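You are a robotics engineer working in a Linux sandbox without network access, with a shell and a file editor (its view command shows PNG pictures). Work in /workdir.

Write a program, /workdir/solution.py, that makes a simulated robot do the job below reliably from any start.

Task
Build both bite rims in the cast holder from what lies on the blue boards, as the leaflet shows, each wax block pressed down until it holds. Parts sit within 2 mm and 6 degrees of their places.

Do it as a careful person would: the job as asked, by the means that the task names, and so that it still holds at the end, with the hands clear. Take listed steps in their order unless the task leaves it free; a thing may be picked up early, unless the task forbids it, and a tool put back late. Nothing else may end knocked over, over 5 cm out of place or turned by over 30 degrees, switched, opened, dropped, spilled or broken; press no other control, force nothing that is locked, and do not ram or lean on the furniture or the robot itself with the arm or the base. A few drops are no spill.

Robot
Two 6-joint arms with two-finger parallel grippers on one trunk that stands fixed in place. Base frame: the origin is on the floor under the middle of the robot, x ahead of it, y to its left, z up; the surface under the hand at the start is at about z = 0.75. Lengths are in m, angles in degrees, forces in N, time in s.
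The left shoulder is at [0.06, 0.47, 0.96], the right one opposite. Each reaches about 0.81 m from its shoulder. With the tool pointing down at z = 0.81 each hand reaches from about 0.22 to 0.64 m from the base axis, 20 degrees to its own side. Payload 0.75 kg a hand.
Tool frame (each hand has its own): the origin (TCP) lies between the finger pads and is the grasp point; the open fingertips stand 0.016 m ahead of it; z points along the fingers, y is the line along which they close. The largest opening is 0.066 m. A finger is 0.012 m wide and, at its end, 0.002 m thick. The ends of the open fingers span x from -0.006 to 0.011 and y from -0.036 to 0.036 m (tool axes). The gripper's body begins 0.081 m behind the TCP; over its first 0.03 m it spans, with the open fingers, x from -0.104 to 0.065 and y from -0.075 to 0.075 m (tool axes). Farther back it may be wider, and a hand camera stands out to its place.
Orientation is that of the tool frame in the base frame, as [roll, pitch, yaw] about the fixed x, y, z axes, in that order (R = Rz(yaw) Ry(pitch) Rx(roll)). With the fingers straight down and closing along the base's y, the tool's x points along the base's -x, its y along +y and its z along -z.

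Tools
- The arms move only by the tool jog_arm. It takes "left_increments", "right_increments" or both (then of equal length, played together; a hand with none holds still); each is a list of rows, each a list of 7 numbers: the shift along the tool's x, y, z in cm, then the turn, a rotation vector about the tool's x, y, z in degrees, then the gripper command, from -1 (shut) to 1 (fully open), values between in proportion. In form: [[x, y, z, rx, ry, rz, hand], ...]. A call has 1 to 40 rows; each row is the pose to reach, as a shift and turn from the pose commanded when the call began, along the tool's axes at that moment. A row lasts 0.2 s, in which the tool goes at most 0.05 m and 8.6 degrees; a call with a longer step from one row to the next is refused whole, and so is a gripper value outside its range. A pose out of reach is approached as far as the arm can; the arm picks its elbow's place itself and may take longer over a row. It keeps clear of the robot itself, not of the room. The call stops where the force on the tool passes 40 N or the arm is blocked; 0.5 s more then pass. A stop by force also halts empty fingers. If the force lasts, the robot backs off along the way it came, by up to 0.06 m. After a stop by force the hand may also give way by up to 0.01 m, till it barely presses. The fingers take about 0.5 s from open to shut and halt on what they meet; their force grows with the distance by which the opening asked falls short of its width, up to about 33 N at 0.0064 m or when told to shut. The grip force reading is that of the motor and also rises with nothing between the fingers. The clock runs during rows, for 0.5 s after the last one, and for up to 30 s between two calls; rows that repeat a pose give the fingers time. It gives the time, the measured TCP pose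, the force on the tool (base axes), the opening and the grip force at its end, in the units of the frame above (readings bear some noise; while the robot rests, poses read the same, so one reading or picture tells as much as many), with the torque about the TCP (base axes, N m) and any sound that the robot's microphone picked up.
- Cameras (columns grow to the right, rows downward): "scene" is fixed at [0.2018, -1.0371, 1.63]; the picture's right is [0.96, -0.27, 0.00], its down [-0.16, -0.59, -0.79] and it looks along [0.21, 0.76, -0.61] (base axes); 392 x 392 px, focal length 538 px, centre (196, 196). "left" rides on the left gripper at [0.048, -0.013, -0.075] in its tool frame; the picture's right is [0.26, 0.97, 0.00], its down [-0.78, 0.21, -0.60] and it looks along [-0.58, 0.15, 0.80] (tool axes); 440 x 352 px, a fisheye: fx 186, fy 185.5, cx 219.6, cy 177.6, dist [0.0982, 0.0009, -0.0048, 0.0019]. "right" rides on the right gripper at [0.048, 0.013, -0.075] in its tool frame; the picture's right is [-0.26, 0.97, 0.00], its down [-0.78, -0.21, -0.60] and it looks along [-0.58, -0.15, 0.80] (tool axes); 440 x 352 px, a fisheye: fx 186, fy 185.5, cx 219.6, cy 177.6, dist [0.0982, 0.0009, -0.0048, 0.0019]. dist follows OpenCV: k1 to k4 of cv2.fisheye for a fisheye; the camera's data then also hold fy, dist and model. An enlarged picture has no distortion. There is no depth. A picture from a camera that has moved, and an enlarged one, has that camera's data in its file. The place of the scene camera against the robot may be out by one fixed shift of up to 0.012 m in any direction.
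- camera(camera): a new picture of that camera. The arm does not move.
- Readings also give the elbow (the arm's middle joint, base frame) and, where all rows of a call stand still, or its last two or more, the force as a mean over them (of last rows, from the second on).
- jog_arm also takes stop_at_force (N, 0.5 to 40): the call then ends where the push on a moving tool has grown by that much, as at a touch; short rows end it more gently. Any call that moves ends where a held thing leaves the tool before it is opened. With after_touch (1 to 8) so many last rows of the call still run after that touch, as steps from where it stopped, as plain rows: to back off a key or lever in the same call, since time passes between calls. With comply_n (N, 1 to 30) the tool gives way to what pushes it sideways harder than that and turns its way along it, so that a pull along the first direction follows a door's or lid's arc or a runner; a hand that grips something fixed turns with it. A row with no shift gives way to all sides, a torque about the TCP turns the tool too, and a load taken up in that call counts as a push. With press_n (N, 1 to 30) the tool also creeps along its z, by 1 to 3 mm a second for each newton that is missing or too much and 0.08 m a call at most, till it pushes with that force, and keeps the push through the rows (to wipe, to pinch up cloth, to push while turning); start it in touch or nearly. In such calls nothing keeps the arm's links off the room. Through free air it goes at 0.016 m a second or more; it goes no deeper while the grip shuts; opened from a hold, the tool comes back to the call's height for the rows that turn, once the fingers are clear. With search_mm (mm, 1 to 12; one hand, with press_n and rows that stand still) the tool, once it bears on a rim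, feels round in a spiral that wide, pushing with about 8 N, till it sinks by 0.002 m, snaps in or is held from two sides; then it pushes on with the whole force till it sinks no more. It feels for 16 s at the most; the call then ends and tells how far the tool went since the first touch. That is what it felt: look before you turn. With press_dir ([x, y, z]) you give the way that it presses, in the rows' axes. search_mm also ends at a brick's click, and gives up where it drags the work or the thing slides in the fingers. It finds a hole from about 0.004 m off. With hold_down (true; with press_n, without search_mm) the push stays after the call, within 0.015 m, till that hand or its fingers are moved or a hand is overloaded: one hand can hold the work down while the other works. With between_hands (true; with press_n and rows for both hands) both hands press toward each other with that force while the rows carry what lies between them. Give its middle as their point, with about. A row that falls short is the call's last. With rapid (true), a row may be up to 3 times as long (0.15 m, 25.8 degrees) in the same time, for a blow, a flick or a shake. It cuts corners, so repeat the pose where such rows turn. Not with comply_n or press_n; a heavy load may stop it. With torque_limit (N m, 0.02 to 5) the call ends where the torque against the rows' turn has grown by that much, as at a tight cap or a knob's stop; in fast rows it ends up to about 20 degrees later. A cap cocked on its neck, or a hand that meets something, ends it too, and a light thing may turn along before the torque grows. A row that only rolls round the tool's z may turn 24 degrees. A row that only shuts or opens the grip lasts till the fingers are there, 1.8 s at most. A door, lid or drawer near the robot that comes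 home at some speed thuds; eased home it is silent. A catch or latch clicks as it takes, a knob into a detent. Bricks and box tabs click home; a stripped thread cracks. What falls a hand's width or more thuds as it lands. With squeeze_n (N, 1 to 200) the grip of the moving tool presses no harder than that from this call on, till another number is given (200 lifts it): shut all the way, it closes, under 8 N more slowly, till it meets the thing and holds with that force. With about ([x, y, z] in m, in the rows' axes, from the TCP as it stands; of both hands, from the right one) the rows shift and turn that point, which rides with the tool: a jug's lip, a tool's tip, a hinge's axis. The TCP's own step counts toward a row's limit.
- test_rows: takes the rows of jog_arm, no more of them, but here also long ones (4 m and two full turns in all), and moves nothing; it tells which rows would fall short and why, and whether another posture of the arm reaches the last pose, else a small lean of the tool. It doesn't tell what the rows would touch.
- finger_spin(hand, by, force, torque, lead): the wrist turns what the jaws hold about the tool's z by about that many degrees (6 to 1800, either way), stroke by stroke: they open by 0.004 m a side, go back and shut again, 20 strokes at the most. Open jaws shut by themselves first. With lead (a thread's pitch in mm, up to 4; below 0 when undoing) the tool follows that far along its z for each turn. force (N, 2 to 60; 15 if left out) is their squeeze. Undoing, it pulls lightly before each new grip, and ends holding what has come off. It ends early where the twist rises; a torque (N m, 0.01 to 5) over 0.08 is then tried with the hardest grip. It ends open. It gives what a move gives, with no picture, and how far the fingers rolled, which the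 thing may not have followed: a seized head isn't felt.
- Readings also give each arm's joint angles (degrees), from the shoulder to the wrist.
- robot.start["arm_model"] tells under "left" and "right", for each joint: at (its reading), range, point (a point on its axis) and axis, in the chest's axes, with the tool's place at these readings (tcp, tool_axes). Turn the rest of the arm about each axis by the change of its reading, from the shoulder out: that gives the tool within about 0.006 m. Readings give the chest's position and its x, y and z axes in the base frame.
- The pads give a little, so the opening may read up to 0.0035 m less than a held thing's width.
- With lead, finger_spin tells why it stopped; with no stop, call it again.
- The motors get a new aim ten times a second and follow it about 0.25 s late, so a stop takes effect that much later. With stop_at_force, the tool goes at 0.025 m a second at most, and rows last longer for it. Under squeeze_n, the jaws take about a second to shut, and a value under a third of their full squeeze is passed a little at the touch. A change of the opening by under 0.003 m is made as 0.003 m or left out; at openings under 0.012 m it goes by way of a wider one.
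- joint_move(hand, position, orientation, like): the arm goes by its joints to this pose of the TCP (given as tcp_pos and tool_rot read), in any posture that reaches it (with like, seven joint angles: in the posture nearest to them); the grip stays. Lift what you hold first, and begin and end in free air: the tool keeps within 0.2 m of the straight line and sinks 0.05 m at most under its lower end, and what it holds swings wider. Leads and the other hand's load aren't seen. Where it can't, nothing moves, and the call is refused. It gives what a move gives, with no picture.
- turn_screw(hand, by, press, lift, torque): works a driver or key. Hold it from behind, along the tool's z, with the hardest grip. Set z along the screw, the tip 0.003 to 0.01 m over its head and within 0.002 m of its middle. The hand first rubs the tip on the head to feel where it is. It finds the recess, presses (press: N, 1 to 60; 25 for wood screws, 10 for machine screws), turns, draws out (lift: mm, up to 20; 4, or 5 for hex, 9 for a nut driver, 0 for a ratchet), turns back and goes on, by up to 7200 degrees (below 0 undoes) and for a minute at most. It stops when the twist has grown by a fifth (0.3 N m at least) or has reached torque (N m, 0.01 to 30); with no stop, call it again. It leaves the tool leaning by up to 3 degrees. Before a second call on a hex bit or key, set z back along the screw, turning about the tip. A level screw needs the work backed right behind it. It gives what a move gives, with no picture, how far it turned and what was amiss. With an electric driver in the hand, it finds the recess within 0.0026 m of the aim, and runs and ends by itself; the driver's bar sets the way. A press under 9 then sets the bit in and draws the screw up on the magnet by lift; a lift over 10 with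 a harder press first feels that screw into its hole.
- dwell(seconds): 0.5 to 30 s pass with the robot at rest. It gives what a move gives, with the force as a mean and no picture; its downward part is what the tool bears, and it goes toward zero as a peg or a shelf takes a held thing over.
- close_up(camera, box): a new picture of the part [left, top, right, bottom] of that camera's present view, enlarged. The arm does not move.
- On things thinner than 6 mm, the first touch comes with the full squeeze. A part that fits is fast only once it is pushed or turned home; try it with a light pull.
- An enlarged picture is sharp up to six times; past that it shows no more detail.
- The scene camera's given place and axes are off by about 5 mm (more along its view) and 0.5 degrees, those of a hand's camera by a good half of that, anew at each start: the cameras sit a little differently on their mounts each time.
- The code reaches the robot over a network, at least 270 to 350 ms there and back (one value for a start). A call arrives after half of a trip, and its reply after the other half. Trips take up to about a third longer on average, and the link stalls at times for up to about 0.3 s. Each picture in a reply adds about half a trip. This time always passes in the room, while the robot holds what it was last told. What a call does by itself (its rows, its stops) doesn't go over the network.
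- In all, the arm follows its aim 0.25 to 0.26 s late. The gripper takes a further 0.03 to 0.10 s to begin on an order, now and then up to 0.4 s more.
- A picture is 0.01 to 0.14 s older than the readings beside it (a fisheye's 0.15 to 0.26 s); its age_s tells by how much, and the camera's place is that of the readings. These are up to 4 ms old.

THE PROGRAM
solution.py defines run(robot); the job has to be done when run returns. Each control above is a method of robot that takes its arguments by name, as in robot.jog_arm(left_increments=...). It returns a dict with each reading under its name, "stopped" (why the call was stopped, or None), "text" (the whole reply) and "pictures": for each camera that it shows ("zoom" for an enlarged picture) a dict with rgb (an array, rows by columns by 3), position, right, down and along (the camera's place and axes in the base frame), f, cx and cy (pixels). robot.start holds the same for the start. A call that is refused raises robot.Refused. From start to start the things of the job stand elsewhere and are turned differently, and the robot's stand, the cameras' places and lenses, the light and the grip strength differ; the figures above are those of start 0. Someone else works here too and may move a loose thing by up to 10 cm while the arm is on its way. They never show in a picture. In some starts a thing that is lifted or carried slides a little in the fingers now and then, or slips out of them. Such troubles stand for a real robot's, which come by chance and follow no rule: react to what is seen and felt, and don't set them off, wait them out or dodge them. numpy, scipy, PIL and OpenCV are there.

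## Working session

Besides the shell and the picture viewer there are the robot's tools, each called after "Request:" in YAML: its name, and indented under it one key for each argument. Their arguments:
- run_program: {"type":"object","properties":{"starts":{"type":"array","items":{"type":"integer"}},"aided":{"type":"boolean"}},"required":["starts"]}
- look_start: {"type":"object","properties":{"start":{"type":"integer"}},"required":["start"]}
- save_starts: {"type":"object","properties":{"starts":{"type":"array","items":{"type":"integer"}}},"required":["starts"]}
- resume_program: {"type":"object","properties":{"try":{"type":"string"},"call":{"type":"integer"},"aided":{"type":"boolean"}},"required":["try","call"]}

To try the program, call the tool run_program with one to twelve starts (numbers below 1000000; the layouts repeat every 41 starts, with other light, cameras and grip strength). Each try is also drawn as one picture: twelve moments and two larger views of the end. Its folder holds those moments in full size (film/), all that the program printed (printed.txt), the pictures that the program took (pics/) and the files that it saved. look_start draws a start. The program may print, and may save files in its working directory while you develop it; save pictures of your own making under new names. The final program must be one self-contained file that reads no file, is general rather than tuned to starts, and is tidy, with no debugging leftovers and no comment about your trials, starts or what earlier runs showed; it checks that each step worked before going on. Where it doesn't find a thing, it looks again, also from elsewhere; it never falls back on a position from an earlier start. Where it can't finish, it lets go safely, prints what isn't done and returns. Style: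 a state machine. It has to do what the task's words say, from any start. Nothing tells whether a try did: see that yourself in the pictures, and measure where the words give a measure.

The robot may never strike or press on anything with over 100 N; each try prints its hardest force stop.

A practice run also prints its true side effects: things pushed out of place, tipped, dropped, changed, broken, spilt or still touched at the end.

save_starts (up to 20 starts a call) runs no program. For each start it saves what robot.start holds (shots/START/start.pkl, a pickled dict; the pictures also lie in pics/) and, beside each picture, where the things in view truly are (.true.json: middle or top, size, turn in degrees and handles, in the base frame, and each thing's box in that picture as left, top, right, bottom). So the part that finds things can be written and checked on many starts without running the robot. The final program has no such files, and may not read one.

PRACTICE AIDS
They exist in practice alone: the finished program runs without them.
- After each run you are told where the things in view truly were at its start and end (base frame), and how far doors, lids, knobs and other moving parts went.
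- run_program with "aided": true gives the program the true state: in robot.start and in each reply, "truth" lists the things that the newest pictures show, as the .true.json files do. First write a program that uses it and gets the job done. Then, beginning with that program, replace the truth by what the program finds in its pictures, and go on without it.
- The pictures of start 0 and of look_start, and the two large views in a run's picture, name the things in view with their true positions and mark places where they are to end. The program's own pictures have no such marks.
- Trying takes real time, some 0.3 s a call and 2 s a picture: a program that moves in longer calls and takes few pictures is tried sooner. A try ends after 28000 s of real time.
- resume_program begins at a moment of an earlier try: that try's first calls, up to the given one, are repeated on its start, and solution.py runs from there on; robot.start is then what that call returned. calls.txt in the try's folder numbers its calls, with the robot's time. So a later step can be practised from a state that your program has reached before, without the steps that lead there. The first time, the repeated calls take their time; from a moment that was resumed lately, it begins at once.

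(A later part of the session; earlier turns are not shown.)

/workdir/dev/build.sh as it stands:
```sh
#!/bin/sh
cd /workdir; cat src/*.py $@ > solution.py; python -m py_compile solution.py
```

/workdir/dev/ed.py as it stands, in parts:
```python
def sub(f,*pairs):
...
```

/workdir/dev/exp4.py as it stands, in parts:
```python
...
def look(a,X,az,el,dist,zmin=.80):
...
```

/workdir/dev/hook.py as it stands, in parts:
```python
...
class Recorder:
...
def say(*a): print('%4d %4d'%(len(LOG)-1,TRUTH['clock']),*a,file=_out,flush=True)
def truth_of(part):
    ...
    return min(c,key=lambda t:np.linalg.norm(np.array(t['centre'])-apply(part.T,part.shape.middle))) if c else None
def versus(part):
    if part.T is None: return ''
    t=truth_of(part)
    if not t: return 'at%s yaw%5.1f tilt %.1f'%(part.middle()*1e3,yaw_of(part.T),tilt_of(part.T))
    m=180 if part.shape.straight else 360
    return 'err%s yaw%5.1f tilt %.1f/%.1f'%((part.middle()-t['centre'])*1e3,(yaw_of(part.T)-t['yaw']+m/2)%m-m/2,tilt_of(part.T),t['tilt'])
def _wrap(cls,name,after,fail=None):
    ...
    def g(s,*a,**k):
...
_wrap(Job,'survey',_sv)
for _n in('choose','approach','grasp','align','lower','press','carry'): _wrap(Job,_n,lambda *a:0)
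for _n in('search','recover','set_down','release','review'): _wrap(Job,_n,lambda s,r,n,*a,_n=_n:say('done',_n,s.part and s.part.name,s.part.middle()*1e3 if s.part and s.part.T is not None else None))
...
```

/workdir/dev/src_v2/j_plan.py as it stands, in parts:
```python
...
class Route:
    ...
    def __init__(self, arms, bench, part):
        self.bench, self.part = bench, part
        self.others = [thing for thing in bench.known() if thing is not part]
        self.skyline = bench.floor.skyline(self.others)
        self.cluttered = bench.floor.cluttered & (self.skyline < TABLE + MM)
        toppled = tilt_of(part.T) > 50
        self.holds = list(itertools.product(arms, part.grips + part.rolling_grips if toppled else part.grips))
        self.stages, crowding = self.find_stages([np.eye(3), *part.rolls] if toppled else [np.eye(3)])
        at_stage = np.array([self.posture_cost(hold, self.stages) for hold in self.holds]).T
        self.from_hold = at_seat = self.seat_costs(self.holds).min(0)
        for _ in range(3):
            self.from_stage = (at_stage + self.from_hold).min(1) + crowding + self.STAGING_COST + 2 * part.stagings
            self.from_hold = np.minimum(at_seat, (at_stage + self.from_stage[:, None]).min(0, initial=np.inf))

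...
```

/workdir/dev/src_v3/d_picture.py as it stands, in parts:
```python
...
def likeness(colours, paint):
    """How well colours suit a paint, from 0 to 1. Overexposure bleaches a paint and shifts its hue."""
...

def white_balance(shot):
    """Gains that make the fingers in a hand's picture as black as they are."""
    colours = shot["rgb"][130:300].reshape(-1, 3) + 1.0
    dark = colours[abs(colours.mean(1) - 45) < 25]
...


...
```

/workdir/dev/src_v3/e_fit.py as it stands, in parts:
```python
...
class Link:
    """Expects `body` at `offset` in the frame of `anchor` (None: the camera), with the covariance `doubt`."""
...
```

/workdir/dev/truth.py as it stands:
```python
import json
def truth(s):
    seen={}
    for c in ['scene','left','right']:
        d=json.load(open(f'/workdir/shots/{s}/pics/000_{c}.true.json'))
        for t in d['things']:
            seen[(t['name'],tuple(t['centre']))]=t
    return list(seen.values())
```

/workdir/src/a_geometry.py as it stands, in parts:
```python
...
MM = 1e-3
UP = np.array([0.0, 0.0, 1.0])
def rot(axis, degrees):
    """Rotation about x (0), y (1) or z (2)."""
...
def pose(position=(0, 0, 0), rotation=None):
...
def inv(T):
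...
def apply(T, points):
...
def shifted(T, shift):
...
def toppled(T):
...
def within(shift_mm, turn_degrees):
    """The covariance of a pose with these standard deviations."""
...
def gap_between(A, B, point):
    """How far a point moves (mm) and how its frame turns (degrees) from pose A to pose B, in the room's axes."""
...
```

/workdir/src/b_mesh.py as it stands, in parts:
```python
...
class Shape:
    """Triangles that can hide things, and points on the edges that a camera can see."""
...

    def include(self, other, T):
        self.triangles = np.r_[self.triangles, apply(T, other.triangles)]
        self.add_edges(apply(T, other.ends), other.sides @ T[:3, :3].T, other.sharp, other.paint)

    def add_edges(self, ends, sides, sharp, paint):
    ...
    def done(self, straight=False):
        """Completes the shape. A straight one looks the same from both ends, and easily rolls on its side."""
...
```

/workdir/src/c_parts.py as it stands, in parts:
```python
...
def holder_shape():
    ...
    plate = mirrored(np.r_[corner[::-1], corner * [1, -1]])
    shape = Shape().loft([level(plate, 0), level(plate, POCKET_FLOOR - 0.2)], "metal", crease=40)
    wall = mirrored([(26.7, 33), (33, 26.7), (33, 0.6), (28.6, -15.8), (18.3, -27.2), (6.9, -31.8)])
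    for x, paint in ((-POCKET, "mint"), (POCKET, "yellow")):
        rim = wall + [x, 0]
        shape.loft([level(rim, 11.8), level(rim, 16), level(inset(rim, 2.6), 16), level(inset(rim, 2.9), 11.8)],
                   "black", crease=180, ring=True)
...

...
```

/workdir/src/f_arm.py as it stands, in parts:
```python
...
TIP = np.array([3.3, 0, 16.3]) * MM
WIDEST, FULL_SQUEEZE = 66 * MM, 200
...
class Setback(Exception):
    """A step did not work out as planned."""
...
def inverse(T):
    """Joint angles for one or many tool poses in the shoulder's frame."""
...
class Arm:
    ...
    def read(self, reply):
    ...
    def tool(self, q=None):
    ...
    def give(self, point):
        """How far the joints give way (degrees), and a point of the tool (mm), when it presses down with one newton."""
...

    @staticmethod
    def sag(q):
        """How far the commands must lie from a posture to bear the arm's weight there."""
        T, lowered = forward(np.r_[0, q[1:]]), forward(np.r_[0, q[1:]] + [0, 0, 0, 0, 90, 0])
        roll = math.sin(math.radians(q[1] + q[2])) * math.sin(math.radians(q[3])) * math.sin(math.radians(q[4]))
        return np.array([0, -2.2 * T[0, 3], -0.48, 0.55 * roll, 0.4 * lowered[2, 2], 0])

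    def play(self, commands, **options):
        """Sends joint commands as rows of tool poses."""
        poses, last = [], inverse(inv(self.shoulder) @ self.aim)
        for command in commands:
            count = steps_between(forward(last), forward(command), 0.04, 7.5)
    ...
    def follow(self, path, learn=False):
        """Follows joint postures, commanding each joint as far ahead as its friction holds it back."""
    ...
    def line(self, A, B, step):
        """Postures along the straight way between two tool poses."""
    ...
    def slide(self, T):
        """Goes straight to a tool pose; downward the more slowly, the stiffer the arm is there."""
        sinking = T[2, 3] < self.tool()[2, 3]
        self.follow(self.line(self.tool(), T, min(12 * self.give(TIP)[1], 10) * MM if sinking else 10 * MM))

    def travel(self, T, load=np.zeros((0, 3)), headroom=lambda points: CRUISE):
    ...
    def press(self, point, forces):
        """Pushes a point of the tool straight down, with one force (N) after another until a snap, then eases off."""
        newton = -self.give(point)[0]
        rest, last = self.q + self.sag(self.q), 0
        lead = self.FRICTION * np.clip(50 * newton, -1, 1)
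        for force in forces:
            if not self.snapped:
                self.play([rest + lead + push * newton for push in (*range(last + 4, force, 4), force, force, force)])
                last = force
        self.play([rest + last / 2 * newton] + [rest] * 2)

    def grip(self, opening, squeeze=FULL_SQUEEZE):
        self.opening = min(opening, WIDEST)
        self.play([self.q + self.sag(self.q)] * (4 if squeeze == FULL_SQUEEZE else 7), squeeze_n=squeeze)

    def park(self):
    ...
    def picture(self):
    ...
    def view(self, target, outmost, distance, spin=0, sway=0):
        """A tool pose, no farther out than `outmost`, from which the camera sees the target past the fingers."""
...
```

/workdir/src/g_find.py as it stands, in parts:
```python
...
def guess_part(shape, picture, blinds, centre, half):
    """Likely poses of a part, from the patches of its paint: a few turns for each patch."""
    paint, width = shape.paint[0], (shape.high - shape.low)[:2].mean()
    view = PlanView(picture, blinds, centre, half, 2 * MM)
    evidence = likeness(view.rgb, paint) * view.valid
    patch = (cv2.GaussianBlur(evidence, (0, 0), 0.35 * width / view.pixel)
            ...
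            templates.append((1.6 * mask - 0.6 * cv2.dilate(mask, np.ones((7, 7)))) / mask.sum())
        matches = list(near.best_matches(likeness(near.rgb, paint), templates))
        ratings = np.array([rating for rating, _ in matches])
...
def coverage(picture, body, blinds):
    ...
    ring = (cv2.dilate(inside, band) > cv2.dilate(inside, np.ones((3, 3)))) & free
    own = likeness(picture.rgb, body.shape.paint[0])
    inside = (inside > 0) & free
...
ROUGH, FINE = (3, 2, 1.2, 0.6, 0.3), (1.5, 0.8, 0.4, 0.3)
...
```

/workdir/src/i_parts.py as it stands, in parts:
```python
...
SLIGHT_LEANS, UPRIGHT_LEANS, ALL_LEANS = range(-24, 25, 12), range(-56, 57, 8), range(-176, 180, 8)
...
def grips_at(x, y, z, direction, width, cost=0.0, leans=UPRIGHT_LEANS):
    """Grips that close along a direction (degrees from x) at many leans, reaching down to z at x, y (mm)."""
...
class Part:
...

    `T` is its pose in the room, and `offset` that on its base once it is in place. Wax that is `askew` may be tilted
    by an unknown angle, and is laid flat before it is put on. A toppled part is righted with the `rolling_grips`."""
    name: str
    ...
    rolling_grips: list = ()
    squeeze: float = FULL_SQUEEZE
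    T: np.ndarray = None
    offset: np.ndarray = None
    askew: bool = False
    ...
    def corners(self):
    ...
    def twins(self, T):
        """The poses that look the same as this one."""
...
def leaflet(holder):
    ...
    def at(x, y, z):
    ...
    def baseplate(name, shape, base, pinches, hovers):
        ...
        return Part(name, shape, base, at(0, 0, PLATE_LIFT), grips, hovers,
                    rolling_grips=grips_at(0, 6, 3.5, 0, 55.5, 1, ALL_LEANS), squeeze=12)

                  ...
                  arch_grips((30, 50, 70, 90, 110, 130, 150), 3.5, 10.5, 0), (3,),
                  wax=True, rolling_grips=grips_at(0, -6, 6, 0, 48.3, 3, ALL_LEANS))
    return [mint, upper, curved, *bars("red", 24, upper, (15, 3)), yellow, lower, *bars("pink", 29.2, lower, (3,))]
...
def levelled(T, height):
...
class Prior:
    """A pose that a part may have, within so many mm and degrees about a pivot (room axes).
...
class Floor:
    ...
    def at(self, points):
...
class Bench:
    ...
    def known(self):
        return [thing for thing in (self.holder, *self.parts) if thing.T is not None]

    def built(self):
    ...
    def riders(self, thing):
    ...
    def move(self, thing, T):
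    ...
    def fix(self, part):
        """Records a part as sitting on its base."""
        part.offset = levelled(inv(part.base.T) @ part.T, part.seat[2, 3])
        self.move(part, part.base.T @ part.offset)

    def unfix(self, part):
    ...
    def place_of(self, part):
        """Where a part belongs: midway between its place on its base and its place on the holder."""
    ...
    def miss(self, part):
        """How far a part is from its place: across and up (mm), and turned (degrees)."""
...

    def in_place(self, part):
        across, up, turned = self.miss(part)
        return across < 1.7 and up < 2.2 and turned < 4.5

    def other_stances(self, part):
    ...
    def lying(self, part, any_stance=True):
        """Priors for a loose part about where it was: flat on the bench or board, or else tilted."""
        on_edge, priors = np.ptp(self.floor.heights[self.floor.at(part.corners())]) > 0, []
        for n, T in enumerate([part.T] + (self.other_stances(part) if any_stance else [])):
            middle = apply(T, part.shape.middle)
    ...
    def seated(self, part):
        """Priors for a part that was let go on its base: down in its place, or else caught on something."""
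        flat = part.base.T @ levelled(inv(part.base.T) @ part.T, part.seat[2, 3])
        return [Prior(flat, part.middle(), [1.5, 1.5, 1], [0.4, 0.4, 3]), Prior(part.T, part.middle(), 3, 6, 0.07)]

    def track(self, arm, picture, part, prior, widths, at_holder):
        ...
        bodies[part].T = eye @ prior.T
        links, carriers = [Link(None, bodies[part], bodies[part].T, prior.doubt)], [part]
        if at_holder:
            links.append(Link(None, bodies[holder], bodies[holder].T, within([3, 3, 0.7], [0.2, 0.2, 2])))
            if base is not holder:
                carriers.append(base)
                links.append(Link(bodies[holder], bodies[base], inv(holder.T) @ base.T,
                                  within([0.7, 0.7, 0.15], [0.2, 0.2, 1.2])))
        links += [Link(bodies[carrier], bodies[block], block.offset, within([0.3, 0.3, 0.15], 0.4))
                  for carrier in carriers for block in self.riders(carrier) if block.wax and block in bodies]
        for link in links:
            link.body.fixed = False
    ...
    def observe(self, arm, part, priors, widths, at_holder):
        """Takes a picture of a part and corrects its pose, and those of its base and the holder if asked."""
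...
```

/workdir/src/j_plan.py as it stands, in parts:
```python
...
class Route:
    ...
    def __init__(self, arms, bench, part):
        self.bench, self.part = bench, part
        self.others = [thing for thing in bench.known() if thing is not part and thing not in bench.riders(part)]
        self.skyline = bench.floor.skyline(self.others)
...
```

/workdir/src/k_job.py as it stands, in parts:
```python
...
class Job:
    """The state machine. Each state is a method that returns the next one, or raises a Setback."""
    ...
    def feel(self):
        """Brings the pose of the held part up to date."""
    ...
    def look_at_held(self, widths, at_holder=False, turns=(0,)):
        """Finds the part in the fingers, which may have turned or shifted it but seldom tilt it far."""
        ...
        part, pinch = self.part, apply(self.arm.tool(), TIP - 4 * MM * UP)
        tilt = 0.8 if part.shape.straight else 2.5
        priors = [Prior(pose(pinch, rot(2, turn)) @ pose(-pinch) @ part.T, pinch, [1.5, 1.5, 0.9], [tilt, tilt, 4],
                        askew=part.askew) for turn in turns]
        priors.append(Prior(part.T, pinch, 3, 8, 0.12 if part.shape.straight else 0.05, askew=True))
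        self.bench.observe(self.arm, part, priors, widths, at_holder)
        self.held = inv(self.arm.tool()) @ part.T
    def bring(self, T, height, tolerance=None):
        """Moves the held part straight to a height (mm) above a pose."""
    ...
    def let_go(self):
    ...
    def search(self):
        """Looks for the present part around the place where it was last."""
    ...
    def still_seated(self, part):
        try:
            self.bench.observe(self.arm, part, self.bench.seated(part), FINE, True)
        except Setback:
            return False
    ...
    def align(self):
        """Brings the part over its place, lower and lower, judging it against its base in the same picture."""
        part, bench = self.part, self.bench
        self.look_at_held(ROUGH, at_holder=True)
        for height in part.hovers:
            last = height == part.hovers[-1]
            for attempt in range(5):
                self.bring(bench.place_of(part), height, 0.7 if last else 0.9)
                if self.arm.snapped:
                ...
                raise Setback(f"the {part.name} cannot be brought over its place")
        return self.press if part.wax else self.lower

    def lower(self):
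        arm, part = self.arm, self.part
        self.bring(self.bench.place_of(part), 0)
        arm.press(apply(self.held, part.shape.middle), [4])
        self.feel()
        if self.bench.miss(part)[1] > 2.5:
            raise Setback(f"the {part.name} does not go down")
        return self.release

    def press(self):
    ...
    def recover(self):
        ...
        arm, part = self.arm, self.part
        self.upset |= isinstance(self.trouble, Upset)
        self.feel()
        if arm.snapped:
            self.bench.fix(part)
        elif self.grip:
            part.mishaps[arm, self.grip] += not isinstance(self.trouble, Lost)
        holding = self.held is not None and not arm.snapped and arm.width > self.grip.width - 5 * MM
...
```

View /workdir/view/a.png

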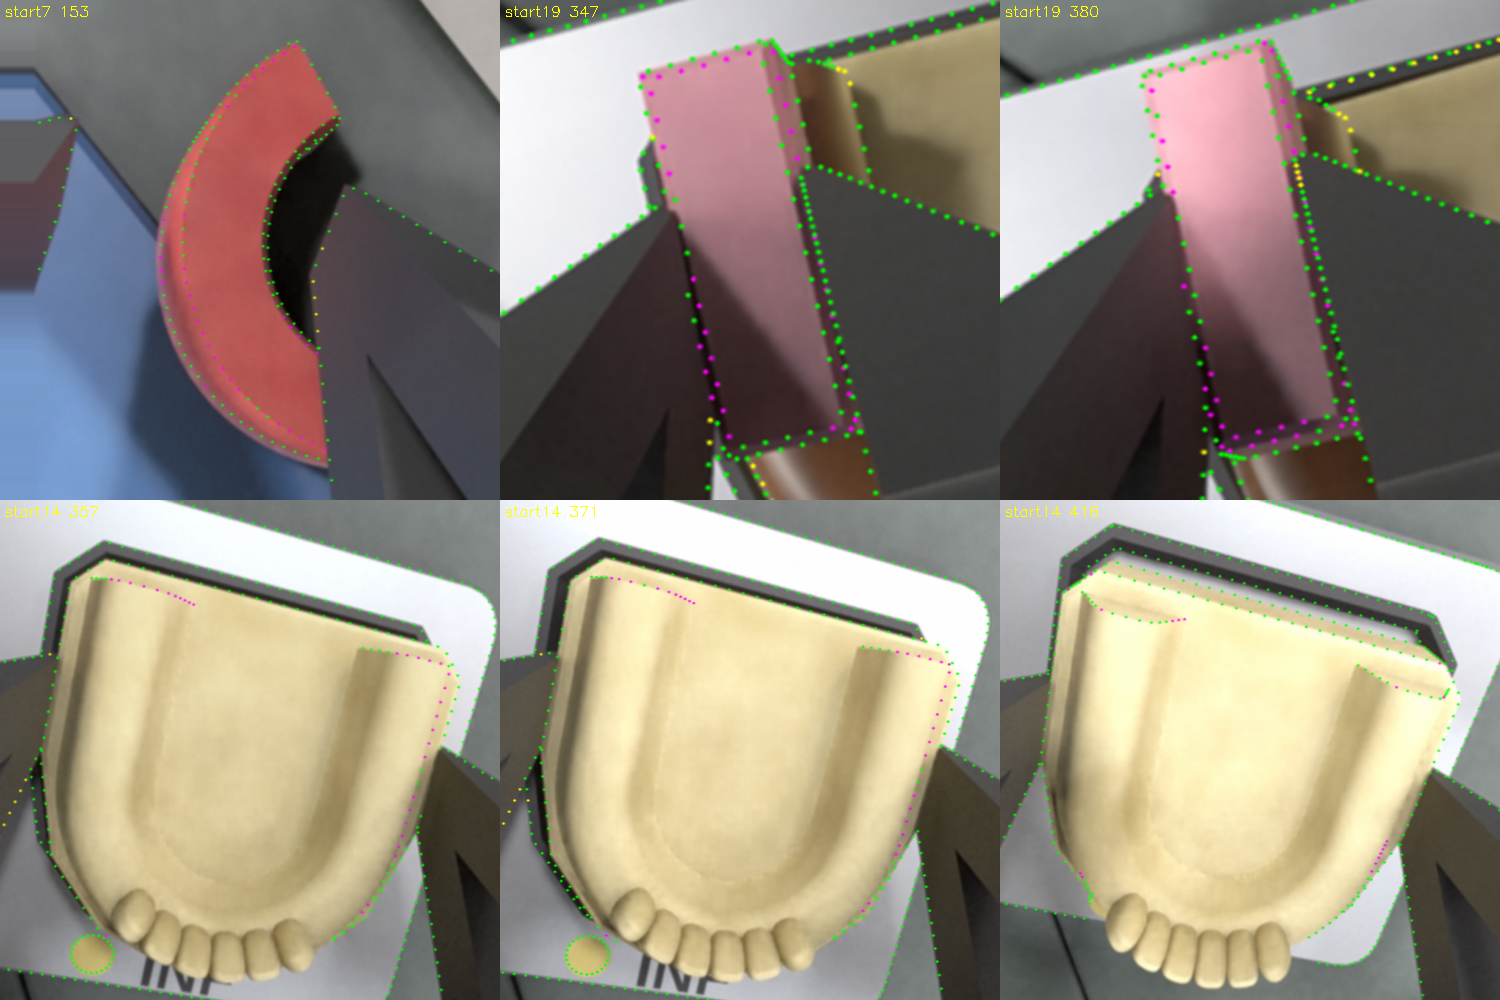

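```bash
cd /workdir/dev; export OMP_NUM_THREADS=1; cat built.py; cat > rel.py <<'E'
import sys,re,glob,numpy as np
np.set_printoptions(precision=1,suppress=True,linewidth=200,sign=' ',floatmode='fixed')
R={}
for f in sorted(sum((glob.glob(f'/workdir/runs/{a}_start*/trace.txt') for a in sys.argv[1:]),[])):
    M=[];o=f.split('/')[-2]
    for l in open(f):
        m=re.search(r'miss \[(.*?)\]',l)
        if m: M.append(np.array(m.group(1).split(),float))
        m=re.search(r'done release (.*) \[',l)
        if m: R.setdefault(m.group(1).replace('first ','').replace('second ',''),[]).append((o,M[-2],M[-1]))
for k,v in R.items():
    A=np.array([x[2] for x in v]);B=np.array([x[1] for x in v])
    print(k,'mean',A.mean(0)[[0,1,2,5]],'sd',A.std(0)[[0,1,2,5]],'across',np.sort(np.hypot(*A[:,:2].T)),'yaw max %.1f'%abs(A[:,5]).max())
E
python rel.py 018
```

```text
from vis import *
import collections
R=collections.defaultdict(list)
for run in [f'015_start{s}' for s in (1,2,3,4,5,7,10,14,16)]:
    L=pickle.load(open(f'/workdir/runs/{run}/log.pkl','rb'));N=notes(run);seen=set()
    for note in N:
        if not note['at_holder']: continue
        tr=L[note['n']]['reply']['truth'];H=[t for t in tr if t['name']=='twin cast holder']
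        if not H: continue
        H=H[0];Th=pose(H['centre'],rot(2,H['yaw']))
        h=Part('h',HOLDER);P=[h,*leaflet(h)]
        from slips import truth_of
        for p,T,b in zip(P[1:],note['T'][1:],note['built'][1:]):
            if not b: continue
            p.T=T;t=truth_of(L,note['n'],p)
            if t and np.linalg.norm(np.array(t['centre'])-p.middle())<.01:
                key=(p.name,tuple(t['centre']),t['yaw'])
                if key in seen: continue
                seen.add(key);m=180 if p.symmetric else 360
                R[p.name,run].append([*apply(inv(Th),t['centre'])[:2]*1e3,t['centre'][2]*1e3,(t['yaw']-H['yaw']+m/2)%m-m/2,t['tilt']])
h=Part('h',HOLDER)
for p in leaflet(h):
    A=np.array([np.mean(v,0) for k,v in R.items() if k[0]==p.name])
    if len(A): print(p.name,len(A),A.mean(0),A.std(0),'model',apply(p.nominal(),p.shape.middle)*1e3)
mint cast mean [-0.0 -0.1  0.4 -0.1] sd [ 0.5  0.4  0.3  0.2] across [ 0.2  0.3  0.4  0.5  0.6  0.9  0.9  0.9] yaw max 0.3
upper baseplate mean [-0.0  0.1  0.2  0.1] sd [ 0.5  0.4  0.3  0.6] across [ 0.1  0.4  0.4  0.6  0.6  0.7  0.8  0.9] yaw max 1.3
curved block mean [-0.4  0.5  0.9 -0.2] sd [ 1.5  0.7  2.0  0.9] across [ 0.4  0.5  0.6  0.6  0.7  0.9  1.0  4.6] yaw max 1.6
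red block mean [-0.0  0.1  0.3  0.1] sd [ 0.3  0.5  0.5  0.9] across [ 0.1  0.1  0.2  0.3  0.3  0.3  0.3  0.4  0.4  0.7  0.7  0.8  0.8  1.2] yaw max 2.0
yellow cast mean [ 0.1  0.0  0.7  0.0] sd [ 0.5  0.4  0.1  0.2] across [ 0.4  0.4  0.5  0.6  0.7  0.8  0.8] yaw max 0.5
lower baseplate mean [-0.2  0.3  0.1 -0.1] sd [ 0.4  0.5  0.2  0.3] across [ 0.4  0.5  0.5  0.6  0.7  0.8  1.3] yaw max 0.5
pink block mean [-0.0  0.0  0.1 -0.1] sd [ 0.4  0.5  0.3  0.9] across [ 0.1  0.1  0.2  0.3  0.4  0.4  0.6  0.6  0.6  0.7  0.8  1.0  1.0  1.2] yaw max 2.5
```

```bash
cd /workdir; cp -r src dev/src_v4; cat dev/ed.py; cat > dev/t.py <<'E'
from ed import *
# arm
sub('f_arm',
'''        """Goes straight to a tool pose; downward the more slowly, the stiffer the arm is there."""
        sinking = T[2, 3] < self.tool()[2, 3]
        self.follow(self.line(self.tool(), T, min(12 * self.give(TIP)[1], 10) * MM if sinking else 10 * MM))
''','''        """Goes straight to a tool pose; downward the more slowly, the shorter the way and the stiffer the arm."""
        drop = (self.tool() - T)[2, 3] / MM
        step = min(1 + drop / 6, 12 * self.give(TIP)[1], 10) if drop > 0 else 10
        self.follow(self.line(self.tool(), T, step * MM))
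''',
'''        rest, last = self.q + self.sag(self.q), 0
        lead = self.FRICTION * np.clip(50 * newton, -1, 1)
        for force in forces:
            if not self.snapped:
                self.play([rest + lead + push * newton for push in (*range(last + 4, force, 4), force, force, force)])
                last = force
        self.play([rest + last / 2 * newton] + [rest] * 2)
''','''        lead = np.where(newton > 0, *self.friction) * np.clip(50 * newton, -1, 1)
        touch, last = self.q + self.sag(self.q) + lead, 0
        for force in forces:
            if not self.snapped:
                self.play([touch + push * newton for push in (*range(last + 4, force, 4), force, force, force)])
                last = force
        self.play([touch + last / 2 * newton] + [touch] * 2)
''',
'''        self.play([self.q + self.sag(self.q)] * (4 if squeeze == FULL_SQUEEZE else 7), squeeze_n=squeeze)
''','''        self.play([self.command()] * (4 if squeeze == FULL_SQUEEZE else 7), squeeze_n=squeeze)
''',
'''    def play(self, commands, **options):
        """Sends joint commands as rows of tool poses."""
        poses, last = [], inverse(inv(self.shoulder) @ self.aim)
''','''    def command(self):
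        return inverse(inv(self.shoulder) @ self.aim)

    def play(self, commands, **options):
        """Sends joint commands as rows of tool poses."""
        poses, last = [], self.command()
''')
sub('b_mesh',
'''    def include(self, other, T):
        self.triangles = np.r_[self.triangles, apply(T, other.triangles)]
        self.add_edges(apply(T, other.ends), other.sides @ T[:3, :3].T, other.sharp, other.paint)
''','''    @staticmethod
    def joined(pieces):
        """One shape made of others, each given with its pose."""
        whole = Shape()
        for shape, T in pieces:
            whole.triangles = np.r_[whole.triangles, apply(T, shape.triangles)]
            whole.add_edges(apply(T, shape.ends), shape.sides @ T[:3, :3].T, shape.sharp, shape.paint)
        return whole.done()
''')
sub('d_picture','''def white_balance(shot):''','''def painted(colours, shape):
    """How well colours suit any of a shape's paints."""
    return np.max([likeness(colours, paint) for paint in set(shape.paint)], axis=0)


def white_balance(shot):''')
sub('g_find','''    paint, width = shape.paint[0], (shape.high - shape.low)[:2].mean()''','''    width = (shape.high - shape.low)[:2].mean()''',
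'likeness(view.rgb, paint) * view.valid','painted(view.rgb, shape) * view.valid',
'likeness(near.rgb, paint)','painted(near.rgb, shape)',
'likeness(picture.rgb, body.shape.paint[0])','painted(picture.rgb, body.shape)')
sub('i_parts',
'''    `T` is its pose in the room, and `offset` that on its base once it is in place. Wax that is `askew` may be tilted
    by an unknown angle, and is laid flat before it is put on. A toppled part is righted with the `rolling_grips`."""''',
'''    `T` is its pose in the room, and `offset` that on its base once it is in place. In the fingers it tends to tilt by
    `wobble` degrees. Wax that is `askew` may be tilted by an unknown angle, and is laid flat before it is put on.
    A toppled part is righted with the `rolling_grips`."""''',
'''    squeeze: float = FULL_SQUEEZE
''','''    squeeze: float = FULL_SQUEEZE
    wobble: float = 0.8
''',
'ALL_LEANS), squeeze=12)','ALL_LEANS), squeeze=12, wobble=2.5)',
'wax=True, rolling_grips=grips_at(0, -6, 6, 0, 48.3, 3, ALL_LEANS))','wax=True, rolling_grips=grips_at(0, -6, 6, 0, 48.3, 3, ALL_LEANS), wobble=2.5)',
'''        return [thing for thing in (self.holder, *self.parts) if thing.T is not None]
''','''        """The things whose poses are known. Wax that holds counts as a piece of its base."""
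        return [thing for thing in (self.holder, *self.parts)
                if thing.T is not None and not (thing.wax and thing.offset is not None)]
''',
'''        shape = Shape()
        for thing in (self.holder, *self.built()):
            shape.include(thing.shape, inv(self.holder.T) @ thing.T)
        return shape.done()
''','''        return Shape.joined((thing.shape, inv(self.holder.T) @ thing.T) for thing in self.known()
                            if thing is self.holder or thing.offset is not None)
''',
'''        """Records a part as sitting on its base."""
        part.offset = levelled(inv(part.base.T) @ part.T, part.seat[2, 3])
        self.move(part, part.base.T @ part.offset)
''','''        """Records a part as sitting on its base; wax, as one piece with it."""
        part.offset = levelled(inv(part.base.T) @ part.T, part.seat[2, 3])
        self.move(part, part.base.T @ part.offset)
        if part.wax:
            part.base.shape = Shape.joined([(part.base.shape, np.eye(4)), (part.shape, part.offset)])
''',
'''    def in_place(self, part):
        across, up, turned = self.miss(part)
        return across < 1.7 and up < 2.2 and turned < 4.5
''','''    def in_place(self, part, slack=1.0):
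        return (np.array(self.miss(part)) < slack * np.array([1.7, 2.2, 4.5])).all()
''',
'''        on_edge, priors = np.ptp(self.floor.heights[self.floor.at(part.corners())]) > 0, []
''','''        if part.base.T is not None and self.miss(part)[0] < 12 and not toppled(part.T):
            return self.seated(part)
        on_edge, priors = np.ptp(self.floor.heights[self.floor.at(part.corners())]) > 0, []
''',
'''        """Priors for a part that was let go on its base: down in its place, or else caught on something."""
        flat = part.base.T @ levelled(inv(part.base.T) @ part.T, part.seat[2, 3])
        return [Prior(flat, part.middle(), [1.5, 1.5, 1], [0.4, 0.4, 3]), Prior(part.T, part.middle(), 3, 6, 0.07)]
''','''        """Priors for a part that was let go on its base: down in its place, or else caught or perched on something."""
        flat, middle = part.base.T @ levelled(inv(part.base.T) @ part.T, part.seat[2, 3]), part.middle()
        return [Prior(flat, middle, [1.5, 1.5, 1], [0.4, 0.4, 3]),
                *(Prior(T, middle, 3, 6, 0.07) for T in (part.T, shifted(flat, 7 * MM * UP)))]
''',
'''        links, carriers = [Link(None, bodies[part], bodies[part].T, prior.doubt)], [part]
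''','''        links = [Link(None, bodies[part], bodies[part].T, prior.doubt)]
''',
'''                carriers.append(base)
''','',
'''        links += [Link(bodies[carrier], bodies[block], block.offset, within([0.3, 0.3, 0.15], 0.4))
                  for carrier in carriers for block in self.riders(carrier) if block.wax and block in bodies]
''','')
sub('j_plan','''if thing is not part and thing not in bench.riders(part)]''','''if thing is not part]''')
sub('k_job',
'''        tilt = 0.8 if part.shape.straight else 2.5
        priors = [Prior(pose(pinch, rot(2, turn)) @ pose(-pinch) @ part.T, pinch, [1.5, 1.5, 0.9], [tilt, tilt, 4],
                        askew=part.askew) for turn in turns]
        priors.append(Prior(part.T, pinch, 3, 8, 0.12 if part.shape.straight else 0.05, askew=True))
''','''        priors = [Prior(pose(pinch, rot(2, turn)) @ pose(-pinch) @ part.T, pinch, [1.5, 1.5, 0.9],
                        [part.wobble, part.wobble, 4], askew=part.askew) for turn in turns]
        priors.append(Prior(part.T, pinch, 3, 8, 0.12 if part.shape.straight else 0.05, askew=True))
''',
'self.bench.seated(part), FINE, True)\n        except','self.bench.seated(part), ROUGH, True)\n        except',
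'''        return self.press if part.wax else self.lower

    def lower(self):
        arm, part = self.arm, self.part
        self.bring(self.bench.place_of(part), 0)
        arm.press(apply(self.held, part.shape.middle), [4])
        self.feel()
        if self.bench.miss(part)[1] > 2.5:
            raise Setback(f"the {part.name} does not go down")
        return self.release
''','''        return self.touch if part.wax else self.lower

    def lower(self):
        arm, part = self.arm, self.part
        self.bring(self.bench.place_of(part), 0)
        arm.press(apply(self.held, part.shape.middle), [4])
        self.feel()
        if self.bench.miss(part)[1] > 2.5:
            raise Setback(f"the {part.name} does not go down")
        return self.release

    def touch(self):
        """Sets the block on its place and takes a last look. If it strays on the way down, aims off by as much."""
        part, bench, aside = self.part, self.bench, np.zeros(3)
        for attempt in range(5):
            self.bring(shifted(bench.place_of(part), aside), 0.5)
            self.look_at_held(FINE, at_holder=True)
            across, _, turned = bench.miss(part)
            if self.arm.snapped or across < 0.9 + 0.12 * attempt and turned < 3 + 0.2 * attempt:
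                return self.press
            aside[:2] += 0.5 * (apply(bench.place_of(part), part.shape.middle) - part.middle())[:2]
            self.bring(bench.place_of(part), part.hovers[-1], 0.7)
        raise Setback(f"the {part.name} strays from its place")
''',
'''        part, bench = self.part, self.bench
        self.let_go()
        bench.observe(self.arm, part, bench.seated(part), FINE, True)
        if not part.wax and not bench.in_place(part):
            raise Setback(f"the {part.name} is not in its place")
''','''        """Lets go and sees how the part sits. If wax has left the place where it took hold, so has its base."""
        part, bench = self.part, self.bench
        self.let_go()
        on_base = inv(part.base.T) @ part.T
        bench.observe(self.arm, part, bench.seated(part), FINE, True)
        if not bench.in_place(part, 1.6 if part.wax else 1):
            if part.wax:
                part.T = part.base.T @ on_base
            raise Setback(f"the {part.name} is not in its place")
''',
'''        self.upset |= isinstance(self.trouble, Upset)
        self.feel()
        if arm.snapped:
            self.bench.fix(part)
        elif self.grip:
''','''        self.upset |= isinstance(self.trouble, Upset) or arm.snapped
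        self.feel()
        if arm.snapped and part.offset is None:
            self.bench.fix(part)
        elif self.grip:
''')
E
cd dev; python t.py; cd ..; sh dev/build.sh; python dev/lint.py | grep -v "unused local"; awk 'length>120{print FILENAME": "FNR}' src/*
```

```text
def sub(f,*pairs):
    p='/workdir/src/'+f;s=open(p).read()
    for old,new in zip(pairs[::2],pairs[1::2]):
        assert s.count(old)==1,(f,s.count(old),old)
        s=s.replace(old,new)
    open(p,'w').write(s)
def between(f,start,end,new):
    p='/workdir/src/'+f;s=open(p).read();assert s.count(start)==1,(f,start);i=s.index(start);j=s.index(end,i) if end else len(s)
    open(p,'w').write(s[:i]+new+s[j:])
unused globals {'run'}
unused methods/attrs set()
long lines [] lines 1795Traceback (most recent call last):
  File "/workdir/dev/t.py", line 3, in <module>
    sub('f_arm',
    ~~~^^^^^^^^^
    '''        """Goes straight to a tool pose; downward the more slowly, the stiffer the arm is there."""
    ^^^^^^^^^^^^^^^^^^^^^^^^^^^^^^^^^^^^^^^^^^^^^^^^^^^^^^^^^^^^^^^^^^^^^^^^^^^^^^^^^^^^^^^^^^^^^^^^^^^^^^
    ...<33 lines>...
            poses, last = [], self.command()
            ^^^^^^^^^^^^^^^^^^^^^^^^^^^^^^^^
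    ''')
    ^^^^
  File "/workdir/dev/ed.py", line 2, in sub
    p='/workdir/src/'+f;s=open(p).read()
                          ~~~~^^^
FileNotFoundError: [Errno 2] No such file or directory: '/workdir/src/f_arm'
```

```bash
cd /workdir/dev; sed -i "s#p='/workdir/src/'+f;#p='/workdir/src/'+f.replace('.py','')+'.py';#" ed.py; python t.py; cd ..; sh dev/build.sh; python dev/lint.py | grep -v "unused local"; awk 'length>120{print FILENAME": "FNR}' src/*
```

```text
unused globals {'run'}
unused methods/attrs set()
long lines [] lines 1828
```

```bash
cd /workdir/dev; python - <<'E'
from truth import truth
for s in(0,3,12): print([t['centre'] for t in truth(s) if 'holder' in t['name']])
s=open('hook.py').read()
s=s.replace("def versus(part):\n    if part.T is None: return ''\n","MID={}\ndef versus(part):\n    if part.T is None: return ''\n    mid=apply(part.T,MID.setdefault(part.name,part.shape.middle))\n").replace("(part.middle()-t['centre'])*1e3","(mid-t['centre'])*1e3").replace("'lower','press','carry')","'lower','touch','press','carry')")
open('hook.py','w').write(s)
E
cat > probe.py <<'E'

PLANS={}
def _probe(self):
    part,bench,arm=self.part,self.bench,self.arm
    H=bench.holder.T[:2,3]
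    plan=[v for k,v in PLANS.items() if np.linalg.norm(H-k)<.007]
    if not plan: return _touch(self)
    d=np.r_[plan[0][[p for p in bench.parts if p.wax].index(part)],0]
    def rel(): return min((gap_between(np.eye(4),inv(part.base.T@part.seat)@T,part.shape.middle) for T in part.twins(part.T)),key=lambda g:abs(g[3:]).sum())
    for off in np.arange(4.6,-.1,-.5):
        goal=lambda: part.base.T@part.seat@pose(d*off*MM)
        self.bring(goal(),3,.6);self.look_at_held(FINE,True);self.bring(goal(),3,.6);self.bring(goal(),.5)
        arm.press(apply(self.held,part.shape.middle),[6,14,22,27])
        self.look_at_held(FINE,True)
        t,b=truth_of(part),truth_of(part.base)
        tr=rot(2,b['yaw']).T@(np.array(t['centre'])-b['centre'])+MID[part.base.name]-apply(part.seat,part.shape.middle) if t and b else np.zeros(3)
        say('PROBE',part.name,d[:2],'%.1f'%off,'seen',rel(),'true',tr*1e3,arm.snapped)
        if arm.snapped: return self.release
    raise Setback('probe')
_touch=Job.touch;_probe.__name__='touch';Job.touch=_probe
E
```

```text
[[0.395, -0.041, 0.758]]
[[0.522, -0.046, 0.758]]
[[0.507, 0.027, 0.758]]
```

```bash
cd /workdir/dev; python - <<'E'
from truth import truth
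import numpy as np
H={s:np.array([t['centre'] for t in truth(s) if 'holder' in t['name']][0][:2]) for s in range(20)}
for s in(0,3,12): print(s,[k for k in H if np.linalg.norm(H[k]-H[s])<.016])
E
sed -i 's/^PLANS={}/PLANS={(.395,-.041):[(0,-1),(0,1),(0,-1),(0,1),(0,-1)],(.522,-.046):[(0,1),(0,1),(0,1),(0,-1),(0,1)],(.507,.027):[(1,0),(1,0),(-1,0),(-1,0),(1,0)]}/' probe.py; cd ..; sh dev/build.sh dev/hook.py dev/probe.py
```

```text
0 [0, 18]
3 [3]
12 [12]
```

Request:
run_program:
  starts: [41,44,53,47,55,46,56,49,52,54,58,59]
  aided: true

```text
start 41: the program ran to its end; ended at 1299 s after 616 calls; force stops 0; side effects: none; picture: runs/019_start41/film.png
truly, at the start (base frame, m): twin cast holder middle [0.395, -0.041, 0.758], turned 169.0 degrees; mint upper jaw cast middle [0.518, 0.297, 0.766], turned 4.0 degrees; upper baseplate middle [0.404, 0.167, 0.763], turned 33.0 degrees; yellow lower jaw cast middle [0.458, -0.357, 0.774], turned 17.0 degrees; lower baseplate middle [0.329, -0.312, 0.763], turned -84.0 degrees; curved wax block middle [0.545, -0.027, 0.756], turned -147.0 degrees; straight red wax block middle [0.513, 0.185, 0.764], turned -16.0 degrees; straight red wax block middle [0.516, -0.102, 0.756], turned -15.0 degrees; straight pink wax block middle [0.648, -0.227, 0.756], turned -6.0 degrees; straight pink wax block middle [0.382, -0.33, 0.764], turned 44.0 degrees; right bite rim board middle [0.412, -0.271, 0.754], turned -93.0 degrees; left bite rim board middle [0.421, 0.174, 0.754], turned -86.0 degrees; brass flame snuffer middle [0.577, 0.092, 0.756], turned -100.0 degrees; green mixing bowl middle [0.63, 0.26, 0.788], turned -90.0 degrees; plaster mixing spatula middle [0.683, 0.141, 0.755], turned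 -28.0 degrees; black phone middle [0.763, -0.28, 0.829], turned -46.0 degrees
truly, at the end (base frame, m): twin cast holder middle [0.396, -0.041, 0.758], turned 169.0 degrees; mint upper jaw cast middle [0.44, -0.049, 0.773], turned 167.0 degrees; upper baseplate middle [0.441, -0.048, 0.782], turned 165.0 degrees; yellow lower jaw cast middle [0.352, -0.032, 0.779], turned 166.0 degrees; lower baseplate middle [0.352, -0.034, 0.783], turned 164.0 degrees; curved wax block middle [0.444, -0.037, 0.793], turned 165.0 degrees; straight red wax block middle [0.418, -0.058, 0.793], turned -12.0 degrees; straight red wax block middle [0.456, -0.067, 0.793], turned -15.0 degrees; straight pink wax block middle [0.368, -0.047, 0.795], turned -13.0 degrees; straight pink wax block middle [0.331, -0.036, 0.795], turned -11.0 degrees; right bite rim board middle [0.412, -0.271, 0.754], turned -93.0 degrees; left bite rim board middle [0.425, 0.173, 0.754], turned -86.0 degrees; mint cast with wax rim middle [0.632, -0.638, 0.766], turned -88.0 degrees; yellow note middle [0.742, -0.432, 1.027], turned -90.0 degrees; kitchen scale middle [0.68, 0.43, 0.759], turned -90.0 degrees
truly, parts that move: kitchen scale tare button slides from 0 (shut) to 2 (open) mm: -0 at the start, -0 to -0 on the way, -0 at the end; tooth case lid turns from 0 (shut) to 150 (open) degrees: -0 at the start, -0 to -0 on the way, -0 at the end; articulator upper arm turns from 0 (shut) to 115 (open) degrees: -0 at the start, -0 to -0 on the way, -0 at the end; top bench drawer unit drawer slides from 0 (shut) to 495 (open) mm: 0 at the start, 0 to 0 on the way, 0 at the end; second bench drawer unit drawer slides from 0 (shut) to 495 (open) mm: 0 at the start, 0 to 0 on the way, 0 at the end
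Setback in grasp: the left arm was stopped: stopped in row 7 (left hand): the held thing left the tool; the commanded pose is now the measured one
Setback in approach: the views of the mint cast disagree
Setback in approach: the curved block is not where it was expected
Both bite rims are built.
calls 617 cpu 118

start 44: the program ran to its end; ended at 1331 s after 668 calls; force stops 2, the hardest at 40 N; side effects: none; picture: runs/019_start44/film.png
truly, at the start (base frame, m): twin cast holder middle [0.522, -0.046, 0.758], turned -93.0 degrees; mint upper jaw cast middle [0.496, 0.319, 0.767], turned 54.0 degrees; upper baseplate middle [0.373, 0.392, 0.755], turned 63.0 degrees; yellow lower jaw cast middle [0.55, -0.271, 0.766], turned -134.0 degrees; lower baseplate middle [0.36, -0.342, 0.763], turned -10.0 degrees; curved wax block middle [0.425, -0.024, 0.756], turned -166.0 degrees; straight red wax block middle [0.41, 0.036, 0.756], turned 162.0 degrees; straight red wax block middle [0.337, 0.034, 0.756], turned 115.0 degrees; straight pink wax block middle [0.415, -0.084, 0.756], turned 127.0 degrees; straight pink wax block middle [0.358, -0.067, 0.756], turned -9.0 degrees; left bite rim board middle [0.396, 0.211, 0.754], turned -91.0 degrees; brass flame snuffer middle [0.577, 0.142, 0.756], turned -100.0 degrees; right bite rim board middle [0.411, -0.272, 0.754], turned -90.0 degrees; green mixing bowl middle [0.63, 0.31, 0.788], turned -90.0 degrees; plaster mixing spatula middle [0.683, 0.191, 0.755], turned -28.0 degrees
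truly, at the end (base frame, m): twin cast holder middle [0.522, -0.046, 0.758], turned -93.0 degrees; mint upper jaw cast middle [0.525, -0.001, 0.773], turned -93.0 degrees; upper baseplate middle [0.524, -0.001, 0.782], turned -92.0 degrees; yellow lower jaw cast middle [0.52, -0.092, 0.778], turned -93.0 degrees; lower baseplate middle [0.523, -0.092, 0.782], turned -93.0 degrees; curved wax block middle [0.513, -0.001, 0.793], turned -91.0 degrees; straight red wax block middle [0.539, 0.018, 0.793], turned -89.0 degrees; straight red wax block middle [0.538, -0.021, 0.793], turned 87.0 degrees; straight pink wax block middle [0.53, -0.112, 0.793], turned -93.0 degrees; straight pink wax block middle [0.532, -0.073, 0.793], turned -94.0 degrees; right bite rim board middle [0.411, -0.272, 0.754], turned -90.0 degrees; left bite rim board middle [0.396, 0.211, 0.754], turned -91.0 degrees; mint cast with wax rim middle [0.632, -0.588, 0.766], turned -88.0 degrees; green mixing bowl middle [0.63, 0.31, 0.788], turned -90.0 degrees; beige note middle [0.743, -0.497, 1.012], turned -90.0 degrees; kitchen scale middle [0.68, 0.48, 0.759], turned -90.0 degrees
truly, parts that move: top bench drawer unit drawer slides from 0 (shut) to 495 (open) mm: 0 at the start, 0 to 0 on the way, 0 at the end; tooth case lid turns from 0 (shut) to 150 (open) degrees: -0 at the start, -0 to -0 on the way, -0 at the end; tooth case lid turns from 0 (shut) to 150 (open) degrees: -0 at the start, -0 to -0 on the way, -0 at the end; tooth case lid turns from 0 (shut) to 150 (open) degrees: -0 at the start, -0 to -0 on the way, -0 at the end; kitchen scale tare button slides from 0 (shut) to 2 (open) mm: -0 at the start, -0 to -0 on the way, -0 at the end; articulator upper arm turns from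 0 (shut) to 115 (open) degrees: -0 at the start, -0 to -0 on the way, -0 at the end
Setback in touch: the left arm was stopped: stopped in row 4 (left hand): the force on the tool passed its limit at 40 N (the readings are from after the stop); the commanded pose is now the measured one
Setback in touch: the right arm was stopped: stopped in row 4 (right hand): the force on the tool passed its limit at 40 N (the readings are from after the stop); the commanded pose is now the measured one
Both bite rims are built.
calls 669 cpu 109

start 53: the program ran to its end; ended at 1454 s after 741 calls; force stops 0; side effects: none; picture: runs/019_start53/film.png
truly, at the start (base frame, m): twin cast holder middle [0.507, 0.027, 0.758], turned -88.0 degrees; mint upper jaw cast middle [0.494, 0.214, 0.769], turned 103.0 degrees; upper baseplate middle [0.352, 0.197, 0.763], turned 152.0 degrees; yellow lower jaw cast middle [0.379, -0.015, 0.766], turned -40.0 degrees; lower baseplate middle [0.422, -0.321, 0.759], turned -154.0 degrees; curved wax block middle [0.452, 0.426, 0.756], turned -39.0 degrees; straight red wax block middle [0.324, 0.102, 0.756], turned 2.0 degrees; straight red wax block middle [0.407, 0.08, 0.756], turned -19.0 degrees; straight pink wax block middle [0.366, -0.122, 0.756], turned 80.0 degrees; straight pink wax block middle [0.338, -0.218, 0.756], turned -147.0 degrees; right bite rim board middle [0.515, -0.215, 0.754], turned -101.0 degrees; left bite rim board middle [0.415, 0.25, 0.754], turned -90.0 degrees; brass flame snuffer middle [0.577, 0.192, 0.756], turned -100.0 degrees
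truly, at the end (base frame, m): twin cast holder middle [0.507, 0.027, 0.758], turned -88.0 degrees; mint upper jaw cast middle [0.505, 0.072, 0.773], turned -88.0 degrees; upper baseplate middle [0.503, 0.073, 0.782], turned -89.0 degrees; yellow lower jaw cast middle [0.508, -0.019, 0.778], turned -89.0 degrees; lower baseplate middle [0.51, -0.019, 0.782], turned -91.0 degrees; curved wax block middle [0.492, 0.072, 0.793], turned -90.0 degrees; straight red wax block middle [0.519, 0.053, 0.793], turned -87.0 degrees; straight red wax block middle [0.518, 0.092, 0.793], turned 93.0 degrees; straight pink wax block middle [0.518, -0.038, 0.793], turned 90.0 degrees; straight pink wax block middle [0.518, 0.001, 0.793], turned 87.0 degrees; left bite rim board middle [0.415, 0.25, 0.754], turned -90.0 degrees; kitchen scale tare button middle [0.594, 0.475, 0.769], slid to -0.0 (shut 0.0, open 0.002); green mixing bowl middle [0.63, 0.36, 0.788], turned -90.0 degrees; mint cast with wax rim middle [0.632, -0.538, 0.766], turned -88.0 degrees; right bite rim board middle [0.515, -0.215, 0.754], turned -101.0 degrees; cream note middle [0.735, -0.528, 1.012], turned -90.0 degrees
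truly, parts that move: kitchen scale tare button slides from 0 (shut) to 2 (open) mm: -0 at the start, -0 to -0 on the way, -0 at the end; articulator upper arm turns from 0 (shut) to 115 (open) degrees: -0 at the start, -0 to -0 on the way, -0 at the end; top bench drawer unit drawer slides from 0 (shut) to 495 (open) mm: 0 at the start, 0 to 0 on the way, 0 at the end; tooth case lid turns from 0 (shut) to 150 (open) degrees: -0 at the start, -0 to -0 on the way, -0 at the end
Setback in release: the first red block is not in its place
Setback in grasp: the upper baseplate is not where it was expected
Both bite rims are built.
calls 742 cpu 115

start 47: the program ran to its end; ended at 1481 s after 597 calls; force stops 0; side effects: none; picture: runs/019_start47/film.png
truly, at the start (base frame, m): twin cast holder middle [0.535, -0.006, 0.758], turned 156.0 degrees; mint upper jaw cast middle [0.502, 0.433, 0.761], turned -144.0 degrees; upper baseplate middle [0.362, 0.239, 0.763], turned -31.0 degrees; yellow lower jaw cast middle [0.33, -0.045, 0.766], turned -158.0 degrees; lower baseplate middle [0.335, -0.125, 0.762], turned -173.0 degrees; curved wax block middle [0.511, 0.343, 0.761], turned -180.0 degrees; straight red wax block middle [0.332, 0.165, 0.764], turned -76.0 degrees; straight red wax block middle [0.423, 0.26, 0.764], turned -1.0 degrees; straight pink wax block middle [0.322, 0.027, 0.756], turned 120.0 degrees; straight pink wax block middle [0.49, -0.231, 0.764], turned -86.0 degrees; left bite rim board middle [0.418, 0.239, 0.754], turned -85.0 degrees; brass flame snuffer middle [0.577, 0.192, 0.756], turned -100.0 degrees; right bite rim board middle [0.408, -0.232, 0.754], turned -93.0 degrees; green mixing bowl middle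 [0.63, 0.36, 0.788], turned -90.0 degrees; plaster mixing spatula middle [0.683, 0.241, 0.755], turned -28.0 degrees; kitchen scale tare button middle [0.594, 0.475, 0.769], slid to -0.0 (shut 0.0, open 0.002)
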